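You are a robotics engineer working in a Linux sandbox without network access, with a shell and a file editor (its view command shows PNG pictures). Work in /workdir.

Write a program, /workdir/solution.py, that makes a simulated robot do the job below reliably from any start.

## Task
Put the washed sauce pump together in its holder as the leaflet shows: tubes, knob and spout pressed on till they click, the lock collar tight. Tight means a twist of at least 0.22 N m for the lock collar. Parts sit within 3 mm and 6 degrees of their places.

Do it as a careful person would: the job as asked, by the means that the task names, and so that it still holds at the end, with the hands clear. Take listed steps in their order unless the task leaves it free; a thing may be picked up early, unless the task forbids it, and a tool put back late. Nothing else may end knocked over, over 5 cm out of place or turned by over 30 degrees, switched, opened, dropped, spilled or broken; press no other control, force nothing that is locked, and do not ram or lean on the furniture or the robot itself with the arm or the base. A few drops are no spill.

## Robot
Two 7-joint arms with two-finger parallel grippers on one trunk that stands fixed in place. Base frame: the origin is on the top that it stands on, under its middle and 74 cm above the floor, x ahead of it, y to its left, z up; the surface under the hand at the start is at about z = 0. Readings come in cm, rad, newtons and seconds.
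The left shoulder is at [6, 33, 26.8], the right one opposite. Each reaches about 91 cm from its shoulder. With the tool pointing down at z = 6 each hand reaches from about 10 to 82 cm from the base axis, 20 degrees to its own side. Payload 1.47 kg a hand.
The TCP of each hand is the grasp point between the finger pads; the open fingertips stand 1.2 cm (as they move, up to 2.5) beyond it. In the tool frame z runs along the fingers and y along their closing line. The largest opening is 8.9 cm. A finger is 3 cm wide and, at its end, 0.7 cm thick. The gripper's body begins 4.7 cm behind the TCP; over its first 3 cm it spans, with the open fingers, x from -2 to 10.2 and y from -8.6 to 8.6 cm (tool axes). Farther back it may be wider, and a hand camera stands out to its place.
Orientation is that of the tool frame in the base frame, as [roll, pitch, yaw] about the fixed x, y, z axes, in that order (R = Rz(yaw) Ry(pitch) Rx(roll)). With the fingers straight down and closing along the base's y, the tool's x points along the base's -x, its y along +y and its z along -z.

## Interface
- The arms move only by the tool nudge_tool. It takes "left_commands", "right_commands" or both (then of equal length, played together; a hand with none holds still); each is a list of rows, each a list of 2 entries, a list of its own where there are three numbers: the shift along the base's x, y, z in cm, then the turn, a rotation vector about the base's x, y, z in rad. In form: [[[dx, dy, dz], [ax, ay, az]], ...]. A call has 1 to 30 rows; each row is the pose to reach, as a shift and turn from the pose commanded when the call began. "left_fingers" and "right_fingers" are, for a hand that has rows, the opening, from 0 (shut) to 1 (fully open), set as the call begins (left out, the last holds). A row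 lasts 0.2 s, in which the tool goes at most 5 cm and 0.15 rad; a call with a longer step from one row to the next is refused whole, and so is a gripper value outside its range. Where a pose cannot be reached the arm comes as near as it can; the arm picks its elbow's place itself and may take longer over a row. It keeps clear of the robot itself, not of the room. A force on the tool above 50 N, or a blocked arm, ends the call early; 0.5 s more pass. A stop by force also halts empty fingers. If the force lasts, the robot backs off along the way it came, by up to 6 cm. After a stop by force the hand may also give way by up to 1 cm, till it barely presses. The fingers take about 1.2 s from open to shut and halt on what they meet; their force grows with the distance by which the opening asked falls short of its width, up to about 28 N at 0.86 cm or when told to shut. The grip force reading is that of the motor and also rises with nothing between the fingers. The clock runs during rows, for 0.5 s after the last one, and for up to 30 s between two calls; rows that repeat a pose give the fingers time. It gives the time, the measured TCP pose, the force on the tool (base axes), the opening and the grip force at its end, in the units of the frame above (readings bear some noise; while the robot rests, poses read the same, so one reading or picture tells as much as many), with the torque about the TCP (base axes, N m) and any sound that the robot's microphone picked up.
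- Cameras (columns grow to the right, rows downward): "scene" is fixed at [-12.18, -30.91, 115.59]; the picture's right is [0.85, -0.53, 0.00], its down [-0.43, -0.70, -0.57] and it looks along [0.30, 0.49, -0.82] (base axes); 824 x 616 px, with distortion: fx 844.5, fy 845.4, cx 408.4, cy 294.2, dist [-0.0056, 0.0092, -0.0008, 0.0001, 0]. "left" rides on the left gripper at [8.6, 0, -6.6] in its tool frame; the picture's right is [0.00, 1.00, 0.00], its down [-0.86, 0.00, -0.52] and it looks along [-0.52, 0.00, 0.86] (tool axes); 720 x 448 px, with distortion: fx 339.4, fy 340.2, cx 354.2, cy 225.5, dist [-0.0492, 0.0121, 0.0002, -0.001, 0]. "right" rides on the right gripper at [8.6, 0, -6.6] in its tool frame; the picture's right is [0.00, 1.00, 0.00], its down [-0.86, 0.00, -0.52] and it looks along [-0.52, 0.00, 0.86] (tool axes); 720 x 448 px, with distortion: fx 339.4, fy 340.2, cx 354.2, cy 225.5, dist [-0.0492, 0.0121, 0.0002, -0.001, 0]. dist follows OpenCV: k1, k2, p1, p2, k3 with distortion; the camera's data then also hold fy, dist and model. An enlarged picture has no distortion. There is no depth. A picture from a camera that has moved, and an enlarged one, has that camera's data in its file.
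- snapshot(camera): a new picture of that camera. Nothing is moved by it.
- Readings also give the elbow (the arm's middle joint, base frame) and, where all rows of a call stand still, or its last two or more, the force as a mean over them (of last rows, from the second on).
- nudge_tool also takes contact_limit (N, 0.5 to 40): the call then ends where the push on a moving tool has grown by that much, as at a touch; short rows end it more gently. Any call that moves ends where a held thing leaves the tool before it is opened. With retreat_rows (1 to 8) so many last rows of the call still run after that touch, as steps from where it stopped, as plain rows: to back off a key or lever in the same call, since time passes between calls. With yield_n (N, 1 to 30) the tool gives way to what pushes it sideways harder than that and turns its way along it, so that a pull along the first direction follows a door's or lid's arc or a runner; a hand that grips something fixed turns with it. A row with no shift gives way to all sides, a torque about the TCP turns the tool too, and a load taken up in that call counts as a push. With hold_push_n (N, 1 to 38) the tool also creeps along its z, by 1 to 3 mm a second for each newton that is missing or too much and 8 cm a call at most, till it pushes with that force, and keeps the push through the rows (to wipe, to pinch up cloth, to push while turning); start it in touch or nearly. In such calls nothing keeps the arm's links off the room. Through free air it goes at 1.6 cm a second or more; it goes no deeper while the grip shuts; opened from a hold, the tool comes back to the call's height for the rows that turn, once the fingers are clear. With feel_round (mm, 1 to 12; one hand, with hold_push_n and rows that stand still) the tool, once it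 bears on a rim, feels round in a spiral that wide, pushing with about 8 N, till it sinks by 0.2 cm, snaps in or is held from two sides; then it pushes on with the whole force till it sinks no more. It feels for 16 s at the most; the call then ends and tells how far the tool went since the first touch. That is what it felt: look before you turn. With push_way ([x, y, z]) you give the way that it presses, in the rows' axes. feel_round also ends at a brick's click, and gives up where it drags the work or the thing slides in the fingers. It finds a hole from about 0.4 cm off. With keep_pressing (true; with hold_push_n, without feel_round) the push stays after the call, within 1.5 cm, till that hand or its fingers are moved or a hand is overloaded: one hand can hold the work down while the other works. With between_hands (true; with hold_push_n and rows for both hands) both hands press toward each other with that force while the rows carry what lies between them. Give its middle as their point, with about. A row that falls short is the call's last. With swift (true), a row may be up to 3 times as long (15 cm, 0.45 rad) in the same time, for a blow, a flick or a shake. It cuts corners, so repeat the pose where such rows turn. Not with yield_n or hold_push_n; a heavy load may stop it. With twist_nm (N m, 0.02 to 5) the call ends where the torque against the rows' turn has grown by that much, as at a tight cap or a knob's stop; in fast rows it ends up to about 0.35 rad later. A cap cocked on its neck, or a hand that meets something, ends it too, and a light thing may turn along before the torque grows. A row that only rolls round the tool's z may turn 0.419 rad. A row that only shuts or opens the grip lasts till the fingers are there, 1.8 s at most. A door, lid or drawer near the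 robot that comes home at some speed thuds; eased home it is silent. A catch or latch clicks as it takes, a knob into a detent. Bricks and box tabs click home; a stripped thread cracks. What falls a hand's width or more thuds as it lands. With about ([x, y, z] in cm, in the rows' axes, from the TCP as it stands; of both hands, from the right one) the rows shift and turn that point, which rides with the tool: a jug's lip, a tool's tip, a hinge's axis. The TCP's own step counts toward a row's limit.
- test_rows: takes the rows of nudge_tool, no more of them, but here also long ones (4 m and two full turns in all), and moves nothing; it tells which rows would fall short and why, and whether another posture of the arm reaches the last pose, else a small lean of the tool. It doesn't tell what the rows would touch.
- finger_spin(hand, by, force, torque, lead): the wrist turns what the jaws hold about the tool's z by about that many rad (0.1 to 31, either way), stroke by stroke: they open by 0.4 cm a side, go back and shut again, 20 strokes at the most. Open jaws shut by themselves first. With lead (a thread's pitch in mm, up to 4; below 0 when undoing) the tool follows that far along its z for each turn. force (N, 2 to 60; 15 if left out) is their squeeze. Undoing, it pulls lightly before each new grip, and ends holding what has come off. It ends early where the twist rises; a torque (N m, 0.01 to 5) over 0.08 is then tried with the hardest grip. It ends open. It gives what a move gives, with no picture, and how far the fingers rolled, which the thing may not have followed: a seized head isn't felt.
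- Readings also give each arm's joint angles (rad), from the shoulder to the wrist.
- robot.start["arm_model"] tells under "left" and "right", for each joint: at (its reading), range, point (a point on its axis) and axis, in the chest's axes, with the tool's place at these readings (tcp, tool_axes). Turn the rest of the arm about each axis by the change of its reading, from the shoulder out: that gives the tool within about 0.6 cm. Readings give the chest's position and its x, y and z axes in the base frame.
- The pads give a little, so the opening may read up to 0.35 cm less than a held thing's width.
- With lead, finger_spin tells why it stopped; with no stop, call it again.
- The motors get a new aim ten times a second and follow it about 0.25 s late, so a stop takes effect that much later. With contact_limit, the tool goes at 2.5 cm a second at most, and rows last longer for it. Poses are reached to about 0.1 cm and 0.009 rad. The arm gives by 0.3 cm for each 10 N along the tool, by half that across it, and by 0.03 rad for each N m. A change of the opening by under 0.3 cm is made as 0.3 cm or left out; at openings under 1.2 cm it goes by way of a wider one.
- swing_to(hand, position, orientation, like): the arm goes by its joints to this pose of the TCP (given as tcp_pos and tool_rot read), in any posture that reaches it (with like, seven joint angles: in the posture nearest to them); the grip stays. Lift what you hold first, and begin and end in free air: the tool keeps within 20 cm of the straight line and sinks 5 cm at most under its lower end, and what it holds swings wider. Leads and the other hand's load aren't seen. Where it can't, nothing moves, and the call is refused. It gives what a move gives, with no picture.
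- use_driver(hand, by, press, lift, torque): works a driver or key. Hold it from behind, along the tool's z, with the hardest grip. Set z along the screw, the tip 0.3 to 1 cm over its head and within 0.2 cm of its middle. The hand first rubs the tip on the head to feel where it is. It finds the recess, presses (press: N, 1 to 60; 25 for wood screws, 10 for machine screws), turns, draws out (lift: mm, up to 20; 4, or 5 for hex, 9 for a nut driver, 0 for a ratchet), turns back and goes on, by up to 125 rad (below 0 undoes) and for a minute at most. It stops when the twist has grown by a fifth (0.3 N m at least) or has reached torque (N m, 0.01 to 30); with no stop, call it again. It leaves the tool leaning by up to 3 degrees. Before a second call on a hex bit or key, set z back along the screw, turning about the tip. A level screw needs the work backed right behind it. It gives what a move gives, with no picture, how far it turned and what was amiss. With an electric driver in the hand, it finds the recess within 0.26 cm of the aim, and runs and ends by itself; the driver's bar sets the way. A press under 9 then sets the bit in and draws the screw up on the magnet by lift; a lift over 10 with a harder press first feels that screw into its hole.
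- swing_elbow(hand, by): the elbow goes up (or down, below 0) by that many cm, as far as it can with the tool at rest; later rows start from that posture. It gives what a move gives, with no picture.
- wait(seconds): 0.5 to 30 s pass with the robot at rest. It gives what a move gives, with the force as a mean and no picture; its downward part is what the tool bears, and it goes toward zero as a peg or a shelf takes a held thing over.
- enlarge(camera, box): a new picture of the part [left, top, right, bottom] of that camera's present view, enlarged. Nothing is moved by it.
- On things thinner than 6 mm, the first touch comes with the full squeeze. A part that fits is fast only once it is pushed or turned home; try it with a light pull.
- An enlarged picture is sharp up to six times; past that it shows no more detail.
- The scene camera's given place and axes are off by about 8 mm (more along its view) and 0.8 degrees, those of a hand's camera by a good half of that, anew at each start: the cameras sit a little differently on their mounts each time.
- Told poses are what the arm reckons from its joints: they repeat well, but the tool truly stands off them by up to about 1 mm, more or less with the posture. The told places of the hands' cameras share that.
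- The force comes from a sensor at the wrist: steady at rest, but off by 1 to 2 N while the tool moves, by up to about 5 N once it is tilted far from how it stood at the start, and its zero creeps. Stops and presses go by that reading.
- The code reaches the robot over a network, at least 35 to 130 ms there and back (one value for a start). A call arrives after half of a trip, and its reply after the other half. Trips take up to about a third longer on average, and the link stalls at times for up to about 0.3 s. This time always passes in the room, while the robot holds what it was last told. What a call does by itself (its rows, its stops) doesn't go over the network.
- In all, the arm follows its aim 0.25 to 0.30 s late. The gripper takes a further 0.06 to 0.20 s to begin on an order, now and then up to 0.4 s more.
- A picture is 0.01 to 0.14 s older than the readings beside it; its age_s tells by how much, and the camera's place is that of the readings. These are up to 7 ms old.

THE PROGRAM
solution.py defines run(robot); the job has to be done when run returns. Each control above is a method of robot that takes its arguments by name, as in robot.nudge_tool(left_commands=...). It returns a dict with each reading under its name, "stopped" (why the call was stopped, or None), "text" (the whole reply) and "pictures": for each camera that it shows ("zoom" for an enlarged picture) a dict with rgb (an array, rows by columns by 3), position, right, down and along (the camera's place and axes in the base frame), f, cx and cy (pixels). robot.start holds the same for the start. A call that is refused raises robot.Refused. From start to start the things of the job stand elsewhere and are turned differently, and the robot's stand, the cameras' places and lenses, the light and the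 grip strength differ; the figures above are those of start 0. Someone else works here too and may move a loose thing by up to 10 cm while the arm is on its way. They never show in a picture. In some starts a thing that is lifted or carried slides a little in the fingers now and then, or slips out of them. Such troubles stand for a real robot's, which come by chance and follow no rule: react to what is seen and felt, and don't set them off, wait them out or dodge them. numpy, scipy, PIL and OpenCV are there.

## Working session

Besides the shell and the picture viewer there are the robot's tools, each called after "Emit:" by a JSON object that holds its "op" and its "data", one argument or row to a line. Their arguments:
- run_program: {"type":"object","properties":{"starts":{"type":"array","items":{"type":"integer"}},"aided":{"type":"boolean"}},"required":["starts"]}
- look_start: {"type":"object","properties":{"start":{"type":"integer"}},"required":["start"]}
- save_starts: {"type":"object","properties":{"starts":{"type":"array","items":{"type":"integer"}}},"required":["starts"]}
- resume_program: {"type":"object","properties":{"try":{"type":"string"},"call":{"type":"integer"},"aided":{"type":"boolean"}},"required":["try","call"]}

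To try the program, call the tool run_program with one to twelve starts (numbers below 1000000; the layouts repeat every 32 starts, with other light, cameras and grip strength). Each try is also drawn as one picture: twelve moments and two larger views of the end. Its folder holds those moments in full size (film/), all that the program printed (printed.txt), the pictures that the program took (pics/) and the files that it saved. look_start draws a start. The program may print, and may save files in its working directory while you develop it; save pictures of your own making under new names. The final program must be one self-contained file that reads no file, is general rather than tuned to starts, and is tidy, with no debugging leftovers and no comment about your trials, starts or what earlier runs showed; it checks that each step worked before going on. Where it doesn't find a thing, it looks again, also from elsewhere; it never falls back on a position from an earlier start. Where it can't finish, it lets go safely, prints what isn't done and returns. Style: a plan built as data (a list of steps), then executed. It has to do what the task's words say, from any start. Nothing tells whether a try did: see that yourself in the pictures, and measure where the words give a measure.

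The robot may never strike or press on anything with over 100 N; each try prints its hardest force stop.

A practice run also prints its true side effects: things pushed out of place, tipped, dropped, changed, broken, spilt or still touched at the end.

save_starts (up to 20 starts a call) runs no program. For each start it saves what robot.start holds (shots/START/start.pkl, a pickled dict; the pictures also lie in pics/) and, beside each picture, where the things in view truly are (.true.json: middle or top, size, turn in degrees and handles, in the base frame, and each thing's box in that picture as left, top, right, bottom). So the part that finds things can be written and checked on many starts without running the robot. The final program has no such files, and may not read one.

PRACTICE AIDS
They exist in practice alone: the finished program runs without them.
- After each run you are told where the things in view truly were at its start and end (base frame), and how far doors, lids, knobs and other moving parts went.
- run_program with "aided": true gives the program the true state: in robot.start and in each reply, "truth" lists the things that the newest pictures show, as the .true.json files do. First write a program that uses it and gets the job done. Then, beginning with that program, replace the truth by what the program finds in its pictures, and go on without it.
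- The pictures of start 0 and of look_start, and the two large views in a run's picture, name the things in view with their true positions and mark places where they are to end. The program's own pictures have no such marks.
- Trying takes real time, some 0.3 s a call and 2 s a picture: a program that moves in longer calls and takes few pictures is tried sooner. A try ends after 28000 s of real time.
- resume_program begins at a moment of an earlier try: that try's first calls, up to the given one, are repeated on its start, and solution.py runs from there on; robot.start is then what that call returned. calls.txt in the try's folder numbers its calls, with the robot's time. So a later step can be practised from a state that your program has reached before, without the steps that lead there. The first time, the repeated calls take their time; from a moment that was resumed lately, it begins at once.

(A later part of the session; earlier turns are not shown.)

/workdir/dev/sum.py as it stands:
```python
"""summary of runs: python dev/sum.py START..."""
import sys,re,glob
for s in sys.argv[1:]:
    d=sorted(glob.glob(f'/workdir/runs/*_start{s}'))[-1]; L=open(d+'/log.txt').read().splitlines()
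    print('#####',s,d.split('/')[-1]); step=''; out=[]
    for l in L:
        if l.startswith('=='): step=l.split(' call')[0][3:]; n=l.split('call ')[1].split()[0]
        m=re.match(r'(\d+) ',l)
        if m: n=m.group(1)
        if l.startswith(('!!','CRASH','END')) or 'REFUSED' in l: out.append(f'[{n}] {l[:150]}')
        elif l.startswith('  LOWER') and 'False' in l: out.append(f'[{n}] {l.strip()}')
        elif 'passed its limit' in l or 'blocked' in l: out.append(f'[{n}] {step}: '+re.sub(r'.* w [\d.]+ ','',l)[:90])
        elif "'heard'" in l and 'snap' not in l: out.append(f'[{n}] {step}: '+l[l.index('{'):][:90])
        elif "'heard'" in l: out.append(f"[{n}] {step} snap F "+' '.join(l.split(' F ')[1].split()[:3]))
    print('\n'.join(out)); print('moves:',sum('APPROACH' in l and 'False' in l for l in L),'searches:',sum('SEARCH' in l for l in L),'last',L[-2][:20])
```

Emit:
{"op": "run_program", "data": {
  "starts": [167,168,169,170],
  "aided": true
}}

```text
start 167: the program ran to its end; ended at 1300 s after 932 calls; force stops 0; side effects: none; picture: runs/020_start167/film.png
truly, at the start (base frame, cm): valve ball middle [24.6, 21.0, 1.5], turned 113.0 degrees; valve ball middle [40.1, 11.4, 0.7], turned 51.0 degrees; return spring middle [46.2, 34.4, 2.3], turned -142.0 degrees; plunger middle [14.2, 8.8, 5.0], turned -80.0 degrees; pump cover middle [41.4, -1.9, 1.5], turned 153.0 degrees; portion ring middle [31.0, -32.8, 0.6], turned 39.0 degrees; portion ring middle [16.0, 1.8, 0.6], turned -78.0 degrees; pump barrel middle [40.3, 26.2, 2.8], turned 101.0 degrees; outlet tube middle [44.5, 17.5, 6.8], turned -90.0 degrees; lock collar middle [25.1, -9.7, 0.9], turned 100.0 degrees; red knob middle [35.2, -13.7, 1.5], turned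 -34.0 degrees; swivel spout middle [44.1, -22.3, 1.6], turned -88.0 degrees; sauce pump leaflet middle [61.4, 1.5, 13.3], turned -90.0 degrees; valve foot middle [30.0, 1.5, 2.3], turned -90.0 degrees; grey wash jet middle [45.0, -41.5, 1.8], turned -90.0 degrees; brass rinse nozzle middle [40.0, -41.5, 1.8], turned -90.0 degrees
truly, at the end (base frame, cm): plunger middle [30.0, 3.3, 13.6], turned 165.0 degrees; pump cover middle [29.9, 1.5, 10.9], turned -90.0 degrees; portion ring middle [29.9, 3.3, 14.8], turned 89.0 degrees; portion ring middle [29.9, 3.3, 13.6], turned 145.0 degrees; pump barrel middle [29.9, 3.4, 7.6], turned -171.0 degrees; outlet tube middle [29.9, -1.6, 8.6], turned 61.0 degrees; lock collar middle [29.9, 3.4, 12.2], turned -77.0 degrees; red knob middle [30.0, 3.3, 18.9], turned -34.0 degrees; swivel spout middle [29.9, -4.4, 14.8], turned -90.0 degrees; valve foot middle [29.9, 1.4, 2.3], turned -90.0 degrees; sauce pump leaflet middle [61.4, 1.5, 13.3], turned -90.0 degrees; wide wash arm middle [23.5, -70.5, 1.2], turned -90.0 degrees; brass rinse nozzle middle [25.0, -46.5, 1.8], turned -90.0 degrees; grey wash jet middle [30.0, -46.5, 1.8], turned -90.0 degrees
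lay_ready cover: the cover left the fingers
press_on tube: the tube left the fingers
slide_on plunger: the plunger left the fingers
slide_on cover: the arm found no way to the part
slide_on ring 2: the ring left the fingers
the pump is put together

start 168: the program ran to its end; ended at 1084 s after 749 calls; force stops 0; side effects: none; picture: runs/020_start168/film.png
truly, at the start (base frame, cm): valve ball middle [22.7, 24.6, 0.7], turned -62.0 degrees; valve ball middle [17.4, 42.8, 0.7], turned 144.0 degrees; return spring middle [51.8, 61.9, 2.3], turned -7.0 degrees; plunger middle [30.7, 47.7, 5.8], turned 117.0 degrees; pump cover middle [36.6, 19.1, 1.4], turned -9.0 degrees; portion ring middle [38.3, 20.7, 0.6], turned -166.0 degrees; portion ring middle [20.0, 31.2, 0.6], turned 18.0 degrees; pump barrel middle [39.0, 55.9, 2.9], turned -78.0 degrees; outlet tube middle [44.5, 47.5, 6.8], turned -90.0 degrees; lock collar middle [18.6, 18.3, 0.9], turned 155.0 degrees; red knob middle [23.6, 2.6, 1.5], turned 108.0 degrees; swivel spout middle [32.0, 2.2, 1.6], turned 3.0 degrees; sauce pump leaflet middle [58.8, 30.0, 13.3], turned -92.0 degrees; brass rinse nozzle middle [40.0, -11.5, 1.8], turned -90.0 degrees; grey wash jet middle [35.0, -11.5, 1.8], turned -90.0 degrees; grey wash jet middle [45.0, -11.5, 1.8], turned -90.0 degrees
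truly, at the end (base frame, cm): plunger middle [30.2, 33.4, 13.6], turned 25.0 degrees; pump cover middle [30.1, 31.5, 10.9], turned -93.0 degrees; portion ring middle [30.1, 33.4, 14.8], turned -179.0 degrees; portion ring middle [30.1, 33.4, 13.6], turned 34.0 degrees; pump barrel middle [30.1, 33.5, 7.6], turned 56.0 degrees; outlet tube middle [30.0, 28.4, 8.6], turned 120.0 degrees; lock collar middle [30.1, 33.5, 12.2], turned -132.0 degrees; red knob middle [30.2, 33.4, 18.9], turned 64.0 degrees; swivel spout middle [30.0, 25.7, 14.8], turned -89.0 degrees; valve foot middle [30.0, 31.4, 2.3], turned -91.0 degrees; sauce pump leaflet middle [58.8, 30.0, 13.3], turned -92.0 degrees
clear_foot the foot: the cover left the fingers
press_on barrel: the barrel left the fingers
the pump is put together

start 169: the program ran to its end; ended at 2171 s after 1671 calls; force stops 0; side effects: none; picture: runs/020_start169/film.png
truly, at the start (base frame, cm): valve ball middle [45.8, 38.9, 0.7], turned -43.0 degrees; valve ball middle [18.5, 28.5, 0.7], turned -21.0 degrees; plunger middle [38.4, 38.2, 5.0], turned -173.0 degrees; pump cover middle [40.9, 27.2, 1.6], turned -43.0 degrees; portion ring middle [38.8, 17.2, 0.6], turned 35.0 degrees; portion ring middle [23.5, 25.6, 0.6], turned 155.0 degrees; pump barrel middle [22.0, 35.3, 2.0], turned -131.0 degrees; outlet tube middle [44.5, 47.5, 6.8], turned -90.0 degrees; lock collar middle [10.2, 14.1, 0.9], turned 101.0 degrees; red knob middle [27.6, 12.5, 1.5], turned 30.0 degrees; swivel spout middle [32.6, 3.2, 1.6], turned -57.0 degrees; grey wash jet middle [45.0, -11.5, 1.8], turned -90.0 degrees; brass rinse nozzle middle [40.0, -11.5, 1.8], turned -90.0 degrees; grey wash jet middle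 [35.0, -11.5, 1.8], turned -90.0 degrees; brass rinse nozzle middle [45.0, -16.5, 1.8], turned -90.0 degrees; grey wash jet middle [40.0, -16.5, 1.8], turned -90.0 degrees
truly, at the end (base frame, cm): plunger middle [30.7, 33.3, 13.6], turned 4.0 degrees; pump cover middle [30.4, 31.3, 11.0], turned -99.0 degrees; portion ring middle [38.8, 17.2, 0.6], turned 35.0 degrees; portion ring middle [42.9, 66.5, 0.6], turned -145.0 degrees; pump barrel middle [30.3, 33.4, 7.7], turned -77.0 degrees; outlet tube middle [29.9, 28.4, 8.6], turned -150.0 degrees; lock collar middle [30.7, 33.3, 12.3], turned 29.0 degrees; red knob middle [27.6, 12.5, 1.5], turned 30.0 degrees; swivel spout middle [35.9, 8.3, 1.0], turned -114.0 degrees; sauce pump leaflet middle [61.4, 31.5, 13.3], turned -90.0 degrees
lay_ready spring: the spring left the fingers
press_on barrel: the barrel left the fingers
screw_on collar: it is not seen on its place
screw_on collar: the collar is not where it was
screw_on collar: the collar was not found
screw_on collar: the collar was not found
screw_on collar: the collar was not found
screw_on collar: the collar was not found
screw_on collar: the collar was not found
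screw_on collar: the collar was not found
not done: collar, ring 1, ring 2, knob, spout

start 170: the program ran to its end; ended at 1792 s after 1322 calls; force stops 0; side effects: none; picture: runs/020_start170/film.png
truly, at the start (base frame, cm): valve ball middle [39.7, 22.0, 1.5], turned 139.0 degrees; valve ball middle [43.8, -8.5, 0.7], turned -86.0 degrees; return spring middle [23.9, 20.7, 3.1], turned -35.0 degrees; plunger middle [38.5, -0.5, 5.0], turned 49.0 degrees; pump cover middle [35.3, 11.7, 1.1], turned 11.0 degrees; portion ring middle [43.0, -23.2, 0.6], turned -111.0 degrees; portion ring middle [17.7, -13.6, 0.6], turned -28.0 degrees; pump barrel middle [21.9, 3.8, 2.1], turned -60.0 degrees; outlet tube middle [44.5, 17.5, 6.8], turned -90.0 degrees; lock collar middle [28.1, -27.5, 0.9], turned 52.0 degrees; red knob middle [25.1, -14.3, 1.5], turned 4.0 degrees; swivel spout middle [33.6, -14.7, 1.6], turned -86.0 degrees; sauce pump leaflet middle [60.6, 2.4, 13.3], turned -89.0 degrees; valve foot middle [30.0, 1.5, 2.3], turned -90.0 degrees; grey wash jet middle [35.0, -41.5, 1.8], turned -90.0 degrees; brass rinse nozzle middle [30.0, -41.5, 1.8], turned -90.0 degrees
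truly, at the end (base frame, cm): plunger middle [30.1, 3.5, 13.6], turned 20.0 degrees; pump cover middle [30.0, 1.5, 10.9], turned -91.0 degrees; portion ring middle [30.1, 3.5, 14.8], turned 71.0 degrees; portion ring middle [30.1, 3.5, 13.6], turned -29.0 degrees; pump barrel middle [30.0, 3.5, 7.6], turned -31.0 degrees; outlet tube middle [30.0, -1.5, 8.6], turned -45.0 degrees; lock collar middle [30.0, 3.5, 12.2], turned 29.0 degrees; swivel spout middle [30.0, -4.3, 14.8], turned -90.0 degrees; valve foot middle [30.0, 1.5, 2.3], turned -91.0 degrees; sauce pump leaflet middle [60.6, 2.4, 13.3], turned -89.0 degrees; wide wash arm middle [23.5, -70.5, 1.2], turned -90.0 degrees
lay_ready barrel: the barrel is not where it was
lay_ready barrel: the barrel is not where it was
lay_ready barrel: the barrel is not where it was
lay_ready barrel: the barrel is not where it was
lay_ready barrel: the barrel is not where it was
lay_ready barrel: the barrel is not where it was
lay_ready barrel: the barrel is not where it was
press_on barrel: the arm found no way to the part
press_on barrel: the arm found no way to the part
slide_on cover: the cover left the fingers
the pump is put together
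```

```bash
cd /workdir; python dev/sum.py 167 168 169 170
```

```text
##### 167 020_start167
[123] !! lay_ready cover: the cover left the fingers
[318] press_on barrel snap F -0.8 0.0 20.5
[337] !! press_on tube: the tube left the fingers
[418] press_on tube snap F -0.9 3.8 17.1
[464] !! slide_on plunger: the plunger left the fingers
[583] !! slide_on cover: the arm found no way to the part
[761] !! slide_on ring 2: the ring left the fingers
[875] press_on knob snap F 0.0 0.9 20.2
[925] press_on spout snap F 0.3 -0.1 20.1
[932] !! the pump is put together
[932] END cpu 95
moves: 6 searches: 15 last !! the pump is put t
##### 168 020_start168
[82] !! clear_foot the foot: the cover left the fingers
[286] !! press_on barrel: the barrel left the fingers
[377] press_on barrel snap F 0.8 -0.9 11.4
[411] press_on tube snap F -4.1 0.2 21.4
[691] press_on knob snap F -0.1 -0.7 25.8
[742] press_on spout snap F 0.6 -1.3 32.2
[749] !! the pump is put together
[749] END cpu 80
moves: 5 searches: 14 last !! the pump is put t
##### 169 020_start169
[178] !! lay_ready spring: the spring left the fingers
[319] !! press_on barrel: the barrel left the fingers
[426] LOWER barrel False height 1.37 held [30.15 33.32] trim [ 0.05 -0.18  0.  ]
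[439] LOWER barrel False height 1.36 held [30.17 33.43] trim [-0.02 -0.05  0.  ]
[457] press_on barrel snap F -0.2 0.3 11.7
[497] press_on tube snap F -2.4 1.9 23.3
[608] LOWER cover False height 1.52 held [30.07 31.61] trim [-0.07  0.45  0.  ]
[672] LOWER collar False height 5.93 held [30.23 33.18] trim [0.02 0.02 0.  ]
[872] !! screw_on collar: it is not seen on its place
[995] !! screw_on collar: the collar is not where it was
[1110] !! screw_on collar: the collar was not found
[1222] !! screw_on collar: the collar was not found
[1334] !! screw_on collar: the collar was not found
[1446] !! screw_on collar: the collar was not found
[1558] !! screw_on collar: the collar was not found
[1670] !! screw_on collar: the collar was not found
[1671] !! not done: collar, ring 1, ring 2, knob, spout
[1671] END cpu 235
moves: 8 searches: 29 last !! not done: collar,
##### 170 020_start170
[130] !! lay_ready barrel: the barrel is not where it was
[194] !! lay_ready barrel: the barrel is not where it was
[249] !! lay_ready barrel: the barrel is not where it was
[313] !! lay_ready barrel: the barrel is not where it was
[368] !! lay_ready barrel: the barrel is not where it was
[432] !! lay_ready barrel: the barrel is not where it was
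[487] !! lay_ready barrel: the barrel is not where it was
[659] !! press_on barrel: the arm found no way to the part
[880] !! press_on barrel: the arm found no way to the part
[911] press_on barrel snap F 0.1 0.0 17.3
[945] press_on tube snap F -1.2 2.0 27.2
[1013] !! slide_on cover: the cover left the fingers
[1274] press_on knob snap F -0.4 1.3 24.9
[1315] press_on spout snap F -0.5 1.5 19.4
[1322] !! the pump is put together
[1322] END cpu 174
moves: 15 searches: 21 last !! the pump is put t
```

```bash
cd /workdir; wc -l src/*.py dev/*.py; cat src/a_geometry.py src/b_shapes.py
```

```text
   131 src/a_geometry.py
   261 src/b_shapes.py
   348 src/c_arm.py
   356 src/d_vision.py
   217 src/e_scene.py
   393 src/f_handling.py
   366 src/g_building.py
    30 src/h_plan.py
    23 dev/armfit.py
    49 dev/ba0.py
    92 dev/base0.py
    26 dev/chk.py
    14 dev/collect.py
     6 dev/data.py
    36 dev/dims.py
    65 dev/drops.py
    22 dev/e1.py
    23 dev/e2.py
    17 dev/e3.py
    10 dev/e4.py
    15 dev/e5.py
     8 dev/edit.py
    26 dev/findtest.py
    81 dev/harness.py
     5 dev/lib.py
    38 dev/meas.py
    26 dev/meas2.py
    81 dev/mech.py
    14 dev/montage.py
    32 dev/plantest.py
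    29 dev/proto.py
    33 dev/rec.py
    14 dev/res1.py
    20 dev/sttest.py
    15 dev/sum.py
    16 dev/synth.py
    12 dev/t1.py
     7 dev/td1.py
    12 dev/topdown.py
    84 dev/truthscene.py
     6 dev/v1.py
    24 dev/vis.py
  3083 total
"""Puts the sauce pump together in its holder.

The job is the list PLAN at the end of the file.  Things are found by fitting their known
shapes to the hand cameras' pictures, grasps and ways are checked against a height map of
what was found, and every step is checked before the next one begins.
Lengths are in cm, angles in rad, forces in N; poses are 4 x 4 matrices in the base frame.
"""
import functools
import itertools
from collections import Counter
from dataclasses import dataclass

import cv2
import numpy as np
from scipy.spatial import ConvexHull, cKDTree
from scipy.spatial.transform import Rotation

cv2.setNumThreads(1)
UP = np.array([0.0, 0.0, 1.0])
RANDOM = np.random.default_rng(0)
ROUND = np.radians(np.arange(0, 360, 15))


class Trouble(Exception):
    """A try at something did not work."""


# ---------------------------------------------------------------- poses

def unit(v):
    v = np.asarray(v)
    return v / (np.sqrt(np.einsum("...k,...k", v, v))[..., None] + 1e-9)


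def rotation(vector):
    return Rotation.from_rotvec(np.reshape(vector, (-1, 3))).as_matrix().reshape(np.shape(vector) + (3,))


def turn_between(A, B):
    """The rotation vector that takes the orientation of A to that of B."""
    return Rotation.from_matrix(B[..., :3, :3] @ np.swapaxes(A[..., :3, :3], -1, -2)).as_rotvec()


def pose(position=(0, 0, 0), axes=np.eye(3)):
    position, axes = np.asarray(position, float), np.asarray(axes, float)
    T = np.zeros(np.broadcast_shapes(position.shape[:-1], axes.shape[:-2]) + (4, 4))
    T[..., :3, :3], T[..., :3, 3], T[..., 3, 3] = axes, position, 1
    return T


def inverse(T):
    return np.linalg.inv(T)


def apply(T, points):
    """Points (m, 3) under one pose or under a stack of poses."""
    return points @ np.swapaxes(T[..., :3, :3], -1, -2) + T[..., None, :3, 3]


def local(T, points):
    """Points in the frame of a pose."""
    return (points - T[:3, 3]) @ T[:3, :3]


def shifted(T, shift):
    return pose(T[..., :3, 3] + shift, T[..., :3, :3])


def turned(T, vector, about):
    """The pose turned by a rotation vector about a point."""
    R = rotation(vector)
    return pose(about + (R @ (T[..., :3, 3] - about)[..., None])[..., 0], R @ T[..., :3, :3])


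def spin(angle):
    return rotation(np.multiply.outer(angle, UP))


def downward(yaw):
    """Tool axes with the fingers straight down and the camera toward the azimuth yaw."""
    return spin(yaw) @ np.diag([1.0, -1.0, -1.0])


def wrap(angle):
    return (angle + np.pi) % (2 * np.pi) - np.pi


def azimuth(v):
    return np.arctan2(v[..., 1], v[..., 0])


def lean(T):
    """The angle between a pose's z axis and the vertical."""
    return np.arccos(np.clip(T[..., 2, 2], -1, 1))


def tipping(a, b):
    """The shortest rotation vector from the direction a to the direction b."""
    return unit(np.cross(a, b) + [1e-7, 0, 0]) * np.arccos(np.clip(np.sum(a * b, -1, keepdims=True), -1, 1))


def steps(a, b, spacing):
    return np.linspace(a, b, 1 + max(1, int(np.ceil(np.linalg.norm(np.subtract(b, a)) / spacing))))


def middles(a, b, spacing):
    marks = steps(a, b, spacing)
    return (marks[1:] + marks[:-1]) / 2


def circle(radius, spacing):
    """Unit vectors round z, as many as put points of that radius `spacing` apart."""
    angle = middles(0, 2 * np.pi, min(spacing / max(radius, 1e-3), 0.4))
    return np.c_[np.cos(angle), np.sin(angle), 0 * angle]


def largest(v):
    return np.maximum(np.maximum(v[..., 0], v[..., 1]), v[..., 2])


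def corners_of(points):
    return points[ConvexHull(points).vertices]


def scatter(points, count):
    """So many of the points, spread evenly."""
    chosen, apart = [], np.linalg.norm(points - points.mean(0), axis=1)
    for k in range(count):
        chosen.append(points[apart.argmax()])
        apart = np.minimum(apart if k else np.inf, np.linalg.norm(points - chosen[-1], axis=1))
    return np.array(chosen)


# ---------------------------------------------------------------- shapes

EDGE_SPACING = 0.3
MARCH = middles(0, 1, 0.05)[:, None]      # where a ray is sampled on its way through a solid's box


class Lathe:
    """A body of revolution round z, given as rows of (z, outer radius, bore radius)."""

    def __init__(self, rows, colour=None, frame=pose()):
        self.z, self.outer, self.bore = np.array(rows, float).T
        self.z = self.z + 1e-6 * np.arange(len(rows))
        self.colour, self.frame = colour, frame
        reach = self.outer.max()
        self.low, self.high = np.array([-reach, -reach, self.z[0]]), np.array([reach, reach, self.z[-1]])
        loop = np.r_[np.c_[self.outer, self.z], np.c_[self.bore, self.z][::-1]]
        self.loop = loop[np.linalg.norm(loop - np.roll(loop, 1, 0), axis=1) > 1e-3]

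    def depth(self, p):
        """Positive inside the body."""
        r, z = np.hypot(p[..., 0], p[..., 1]), p[..., 2]
        bore = np.interp(z, self.z, self.bore)
        return np.minimum.reduce([np.interp(z, self.z, self.outer) - r, np.where(bore > 0, r - bore, 1),
                                  z - self.z[0], self.z[-1] - z])

    def skin(self, spacing):
        """Points of the surface and their normals."""
        found = []
        for a, b in zip(self.loop, np.roll(self.loop, -1, 0)):
            dr, dz = unit(b - a)
            for r, z in steps(a, b, spacing) if a[0] + b[0] > 0 else ():
                out = circle(r, spacing)
                found.append(np.stack([r * out + z * UP, dz * out - dr * UP], 1))
        return np.concatenate(found)

    def creases(self):
        """Points of the sharp edges: place, tangent and the normals of the two faces."""
        found = []
        for a, (r, z), b in zip(np.roll(self.loop, 1, 0), self.loop, np.roll(self.loop, -1, 0)):
            before, after = unit([r, z] - a), unit(b - [r, z])
            if r > 0 and before @ after < 0.85 and before[0] * after[1] > before[1] * after[0]:
                out = circle(r, EDGE_SPACING)
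                found.append(np.stack([r * out + z * UP, np.cross(UP, out), before[1] * out - before[0] * UP,
                                       after[1] * out - after[0] * UP], 1))
        return found

    def limbs(self):
        """Points of the axis where the wall is a cylinder: place, axis and signed radius."""
        return [(*z * UP, *UP, side * r) for r, r1, z0, z1 in zip(self.outer, self.outer[1:], self.z, self.z[1:])
                if r == r1 and z1 - z0 > 0.5 for z in middles(z0, z1, EDGE_SPACING) for side in (-1, 1)]


class Ball(Lathe):
    def __init__(self, radius, colour):
        angle = np.linspace(0, np.pi, 13)
        super().__init__(np.c_[radius * (1 - np.cos(angle)), radius * np.sin(angle).round(6), 0 * angle], colour)
        self.radius = radius

    def limbs(self):
        return [(*self.radius * UP, *way, self.radius) for way in circle(self.radius, EDGE_SPACING / 2)]


class Block:
    """A box between two corners, with round holes (x, radius) along z."""

    def __init__(self, low, high, colour=None, frame=pose(), holes=()):
        self.low, self.high = np.minimum(low, high).astype(float), np.maximum(low, high).astype(float)
        self.colour, self.frame, self.holes = colour, frame, holes

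    def depth(self, p):
        walls = [np.hypot(p[..., 0] - x, p[..., 1]) - r for x, r in self.holes]
        return np.minimum.reduce([-largest(np.maximum(self.low - p, p - self.high))] + walls)

    def skin(self, spacing):
        found = []
        for k, (side, corner) in itertools.product(range(3), ((-1, self.low), (1, self.high))):
            marks = [[corner[k]] if j == k else steps(self.low[j], self.high[j], spacing) for j in range(3)]
            p = np.stack(np.meshgrid(*marks), -1).reshape(-1, 3)
            found.append(np.stack([p, 0 * p + side * np.eye(3)[k]], 1)[self.depth(p) > -1e-6])
        return np.concatenate(found)

    def creases(self):
        found, axes, ends = [], np.eye(3), {-1: self.low, 1: self.high}
        for (i, j, k), a, b in itertools.product(((0, 1, 2), (1, 2, 0), (2, 0, 1)), ends, ends):
            along = middles(self.low[k], self.high[k], max(1.5 * EDGE_SPACING, np.ptp([self.low[k], self.high[k]]) / 40))
            p = ends[a][i] * axes[i] + ends[b][j] * axes[j] + np.outer(along, axes[k])
            found.append(np.stack(np.broadcast_arrays(p, axes[k], a * axes[i], b * axes[j]), 1))
        for (x, r), side in itertools.product(self.holes, ends):
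            out = circle(r, EDGE_SPACING)
            p = r * out + [x, 0, ends[side][2]]
            found.append(np.stack(np.broadcast_arrays(p, np.cross(UP, out), -out, side * UP), 1))
        return found

    def limbs(self):
        return []


class Shape:
    """A rigid thing made of solids."""

    def __init__(self, *solids):
        self.solids, self.skins = solids, {}
        creases, limbs = [np.zeros((0, 4, 3))], [np.zeros((0, 7))]
        for solid in solids:
            R, p = solid.frame[:3, :3], solid.frame[:3, 3]
            creases += [crease @ R.T + np.outer([1, 0, 0, 0], p) for crease in solid.creases()]
            limb = np.reshape(solid.limbs(), (-1, 7))
            limbs.append(np.c_[limb[:, :3] @ R.T + p, limb[:, 3:6] @ R.T, limb[:, 6]])
        self.creases, self.limbs = (RANDOM.permutation(np.concatenate(found)).astype(np.float32)
                                    for found in (creases, limbs))
        self.edge_count = len(self.creases) + len(self.limbs)
        self.paints = [(s.colour, RANDOM.choice(apply(s.frame, s.skin(0.3)[:, 0]), 18).astype(np.float32))
                       for s in solids if s.colour]
        self.middle = (self.skin(1.0).min(0) + self.skin(1.0).max(0)) / 2
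        self.reach = np.linalg.norm(self.skin(1.0) - self.middle, axis=1).max()

    def skin(self, spacing):
        """Points of the surface."""
        if spacing not in self.skins:
            self.skins[spacing] = np.concatenate([apply(s.frame, s.skin(spacing)[:, 0]) for s in self.solids])
        return self.skins[spacing]

    def depth(self, p):
        return np.max([s.depth(local(s.frame, p)) for s in self.solids], 0)

    def outline(self, eye, count=np.inf):
        """So many edge points as seen from eyes (n, 3): places, tangents and whether they face the eye."""
        share = min(1, count / self.edge_count)
        crease, limb = (points[:round(share * len(points))] for points in (self.creases, self.limbs))
        faces = [eye @ crease[:, k].T - np.sum(crease[:, 0] * crease[:, k], 1) for k in (2, 3)]
        sight = eye[:, None] - limb[:, :3]
        across = np.cross(limb[:, 3:6], sight)
        apart = np.sqrt(np.einsum("ijk,ijk->ij", across, across))[..., None] + 1e-6
        across, sight = across / apart, unit(sight)
        rim = limb[:, :3] + limb[:, 6:] * across * (1 + np.minimum(0.5 * (limb[:, 6:] / apart) ** 2, 0.03))
        places = np.concatenate([np.broadcast_to(crease[:, 0], (len(eye), len(crease), 3)), rim], 1)
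        tangents = np.concatenate([np.broadcast_to(crease[:, 1], (len(eye), len(crease), 3)),
                                   np.cross(sight, across)], 1)
        return places, tangents, np.c_[np.maximum(*faces) > 0, np.ones(rim.shape[:2], bool)]

    def trace(self, eye, rays, limit=np.inf):
        """How many of their lengths rays from the eye go until they meet this shape."""
        met = np.full(len(rays), np.inf)
        for solid in self.solids:
            start, ways = local(solid.frame, eye), rays @ solid.frame[:3, :3] + 1e-9
            a, b = (solid.low - start) / ways, (solid.high - start) / ways
            enter, leave = largest(np.minimum(a, b)).clip(0), -largest(-np.maximum(a, b)).clip(-limit)
            hit = np.flatnonzero(leave > enter)
            if len(hit):
                along = enter[hit] + MARCH * (leave - enter)[hit]
                inside = solid.depth(start + along[..., None] * ways[hit]) > 0.025
                met[hit] = np.minimum(met[hit], np.where(inside, along, np.inf).min(0))
        return met


def post(x, y, rows, colour=None):
    return Lathe(rows, colour, pose((x, y, 0)))


def rod(start, end, radius, colour=None):
    way = np.subtract(end, start)
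    return Lathe([(0, radius, 0), (np.linalg.norm(way), radius, 0)], colour,
                 pose(start, rotation(tipping(UP, unit(way)))))


# A part's frame lies in the middle of its lower end, with z up as it is built in.  The
# station's frame lies on the table under the foot's middle, with y toward the rack.
BIG, SMALL = (0.0, 2.0), (0.0, -3.0)
RACK = 0.8         # the height of the rack's top
LEAFLET_FACE = pose(axes=rotation([0, np.radians(20), 0]))
SHAPES = {
    "ball": Shape(Ball(0.65, "red")),
    "barrel": Shape(Lathe([(0, 1.8, 1.5), (7.7, 1.8, 1.5), (7.7, 2.2, 1.5), (7.9, 2.2, 1.5), (7.9, 1.8, 1.5),
                           (9.9, 1.8, 1.5)], "steel")),
    "tube": Shape(Lathe([(0, 1.4, 1.15), (2.0, 1.4, 1.15), (2.5, 0.8, 0.6), (7.6, 0.8, 0.6), (7.6, 1.2, 0.6),
                         (7.9, 1.2, 0.6), (7.9, 0.8, 0.6), (12, 0.8, 0.6)], "steel")),
    "spring": Shape(Lathe([(0, 1.2, 1.03), (4.5, 1.2, 1.03)], "coil")),
    "plunger": Shape(Lathe([(0, 1.0, 0), (0.2, 1.45, 0), (1.2, 1.45, 0)], "yellow"),
                     Lathe([(1.2, 0.5, 0), (9.85, 0.5, 0), (10, 0.36, 0)], "steel")),
    "cover": Shape(Block((-6, -2.8, 0), (6, 2.8, 0.8), "black", holes=((-2, 1.88), (3, 0.88)))),
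    "collar": Shape(Lathe([(0, 2.3, 1.85), (1.3, 2.3, 1.85), (1.3, 2.3, 0.6), (1.7, 2.3, 0.6)], "steel")),
    "ring": Shape(Lathe([(0, 1.3, 0.64), (1.2, 1.3, 0.64)], "green")),
    "knob": Shape(Lathe([(0, 1.1, 0.5), (1.6, 1.1, 0.5), (1.6, 1.9, 0), (2.5, 1.9, 0), (2.74, 1.3, 0),
                         (2.9, 0, 0)], "red")),
    "spout": Shape(Lathe([(0, 1.4, 0.85), (1.5, 1.4, 0.85), (1.5, 1.4, 0), (2.78, 1.4, 0), (3.1, 1.1, 0)], "black"),
                   rod((1.4, 0, 2.2), (5.7, 0, 2.2), 0.45, "steel"), rod((5.7, 0, 2.2), (6.7, 0, 1.05), 0.45, "steel")),
    "foot": Shape(Block((-2.47, -4.93, 0.4), (2.47, 4.93, 2.5)),
                  post(*BIG, [(2.6, 1.44, 0.83), (3.98, 1.44, 0.83), (4.1, 1.33, 0.83)]),
                  post(*SMALL, [(2.6, 1.09, 0.83), (3.98, 1.09, 0.83), (4.1, 0.97, 0.83)])),
    "station": Shape(Block((-4.05, -7.05, 0), (4.05, 7.05, 0.4), "blue"),
                     Block((-3.05, -5.55, 0.4), (3.05, 5.55, 1.8), "blue"),
                     Block((-7.5, 12.5, 0), (17.5, 27.5, 0.8), "blue"),
                     post(6.5, 16, [(0.8, 1.9, 1.55), (2.3, 1.9, 1.55)]), post(6.5, 24, [(0.8, 0.65, 0), (2.3, 0.65, 0)]),
                     post(14.5, 16, [(0.8, 1.1, 0), (2.3, 1.1, 0)]), post(14.5, 24, [(0.8, 1.1, 0), (2.3, 1.1, 0)]),
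                     Block((9.6, 4, 0), (16.4, 5, 1.3)), Block((9.6, -5, 0), (16.4, -4, 1.3)),
                     Block((12.1, -4, 0), (13.9, 4, 0.25))),
    "plates": Shape(Block((-4.04, -7.05, 0), (4.04, 7.05, 0.2), "blue"), Block((-7.5, 12.5, 0), (17.5, 27.5, 0.66), "blue")),
    "neighbour": Shape(Block((-9, -52, 0), (19, -40, 3.2))),
    "base": Shape(Lathe([(0, 6.3, 0), (1.2, 6.3, 0), (1.2, 4.7, 0), (14, 4.7, 0)])),
    "leaflet": Shape(Block((0, -21, 0), (0.1, 21, 28.2), frame=LEAFLET_FACE),
                     Block((0, -21, 0), (0.1, 21, 28.2), frame=pose((19.3, 0, 0), LEAFLET_FACE[:3, :3].T))),
    "mast": Shape(Lathe([(0, 5, 0), (9, 5, 0)]), Block((-10, -2.7, 9), (8.2, 2.7, 11.5))),
}


@dataclass(eq=False)
class Thing:
    """Something on the table: its kind and its pose."""
    kind: str
    T: np.ndarray

    @property
    def shape(self):
        return SHAPES[self.kind]

    @property
    def middle(self):
        return self.T[:3, :3] @ self.shape.middle + self.T[:3, 3]

    def points(self, spacing):
        return apply(self.T, self.shape.skin(spacing))

    def trace(self, eye, rays, limit=np.inf):
        way, met = self.middle - eye, np.full(len(rays), np.inf)
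        near = way @ way - (rays @ way) ** 2 / np.einsum("ij,ij->i", rays, rays) < self.shape.reach ** 2
        if near.any():
            met[near] = self.shape.trace(local(self.T, eye), rays[near] @ self.T[:3, :3], limit)
        return met


class Relief:
    """The heights of things as seen from above."""
    CELL, LOW, SIZE = 0.1, np.array([-16.0, -64.0]), (1024, 1536)

    def __init__(self, things):
        points = np.concatenate([thing.points(0.14) for thing in things] + [np.zeros((1, 3))])
        self.maps = {0: np.zeros(self.SIZE, np.float32)}
        np.maximum.at(self.maps[0], self.cells(points, self.CELL, self.SIZE), points[:, 2].astype(np.float32))

    def cells(self, points, cell, size):
        return tuple(((points[..., k] - self.LOW[k]) / cell).astype(int).clip(0, size[k] - 1) for k in (0, 1))

    def top(self, points, radius):
        """The greatest height within about that radius of the points."""
        pool = 2 ** max(0, int(np.log2(radius / self.CELL / 2.5)))
        if radius not in self.maps:
            coarse = cv2.dilate(self.maps[0], np.ones((pool, pool)), anchor=(0, 0))[::pool, ::pool]
            width = 1 + 2 * round(radius / self.CELL / pool)
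            self.maps[radius] = cv2.dilate(coarse, cv2.getStructuringElement(cv2.MORPH_ELLIPSE, (width, width)))
        return self.maps[radius][self.cells(points, self.CELL * pool, self.maps[radius].shape)]

    def distance(self, points):
        """How far points are from the nearest thing, as seen from above."""
        free = cv2.dilate(self.maps[0], np.ones((3, 3))) == 0
        return self.CELL * cv2.distanceTransform(free.astype(np.uint8), cv2.DIST_L2, 3)[self.cells(points, self.CELL, self.SIZE)]

    def gap(self, points, radius):
        """The least height of each set of points (..., m, 3) over what lies within the radius."""
        return (points[..., 2] - self.top(points, radius)).min(-1)
```

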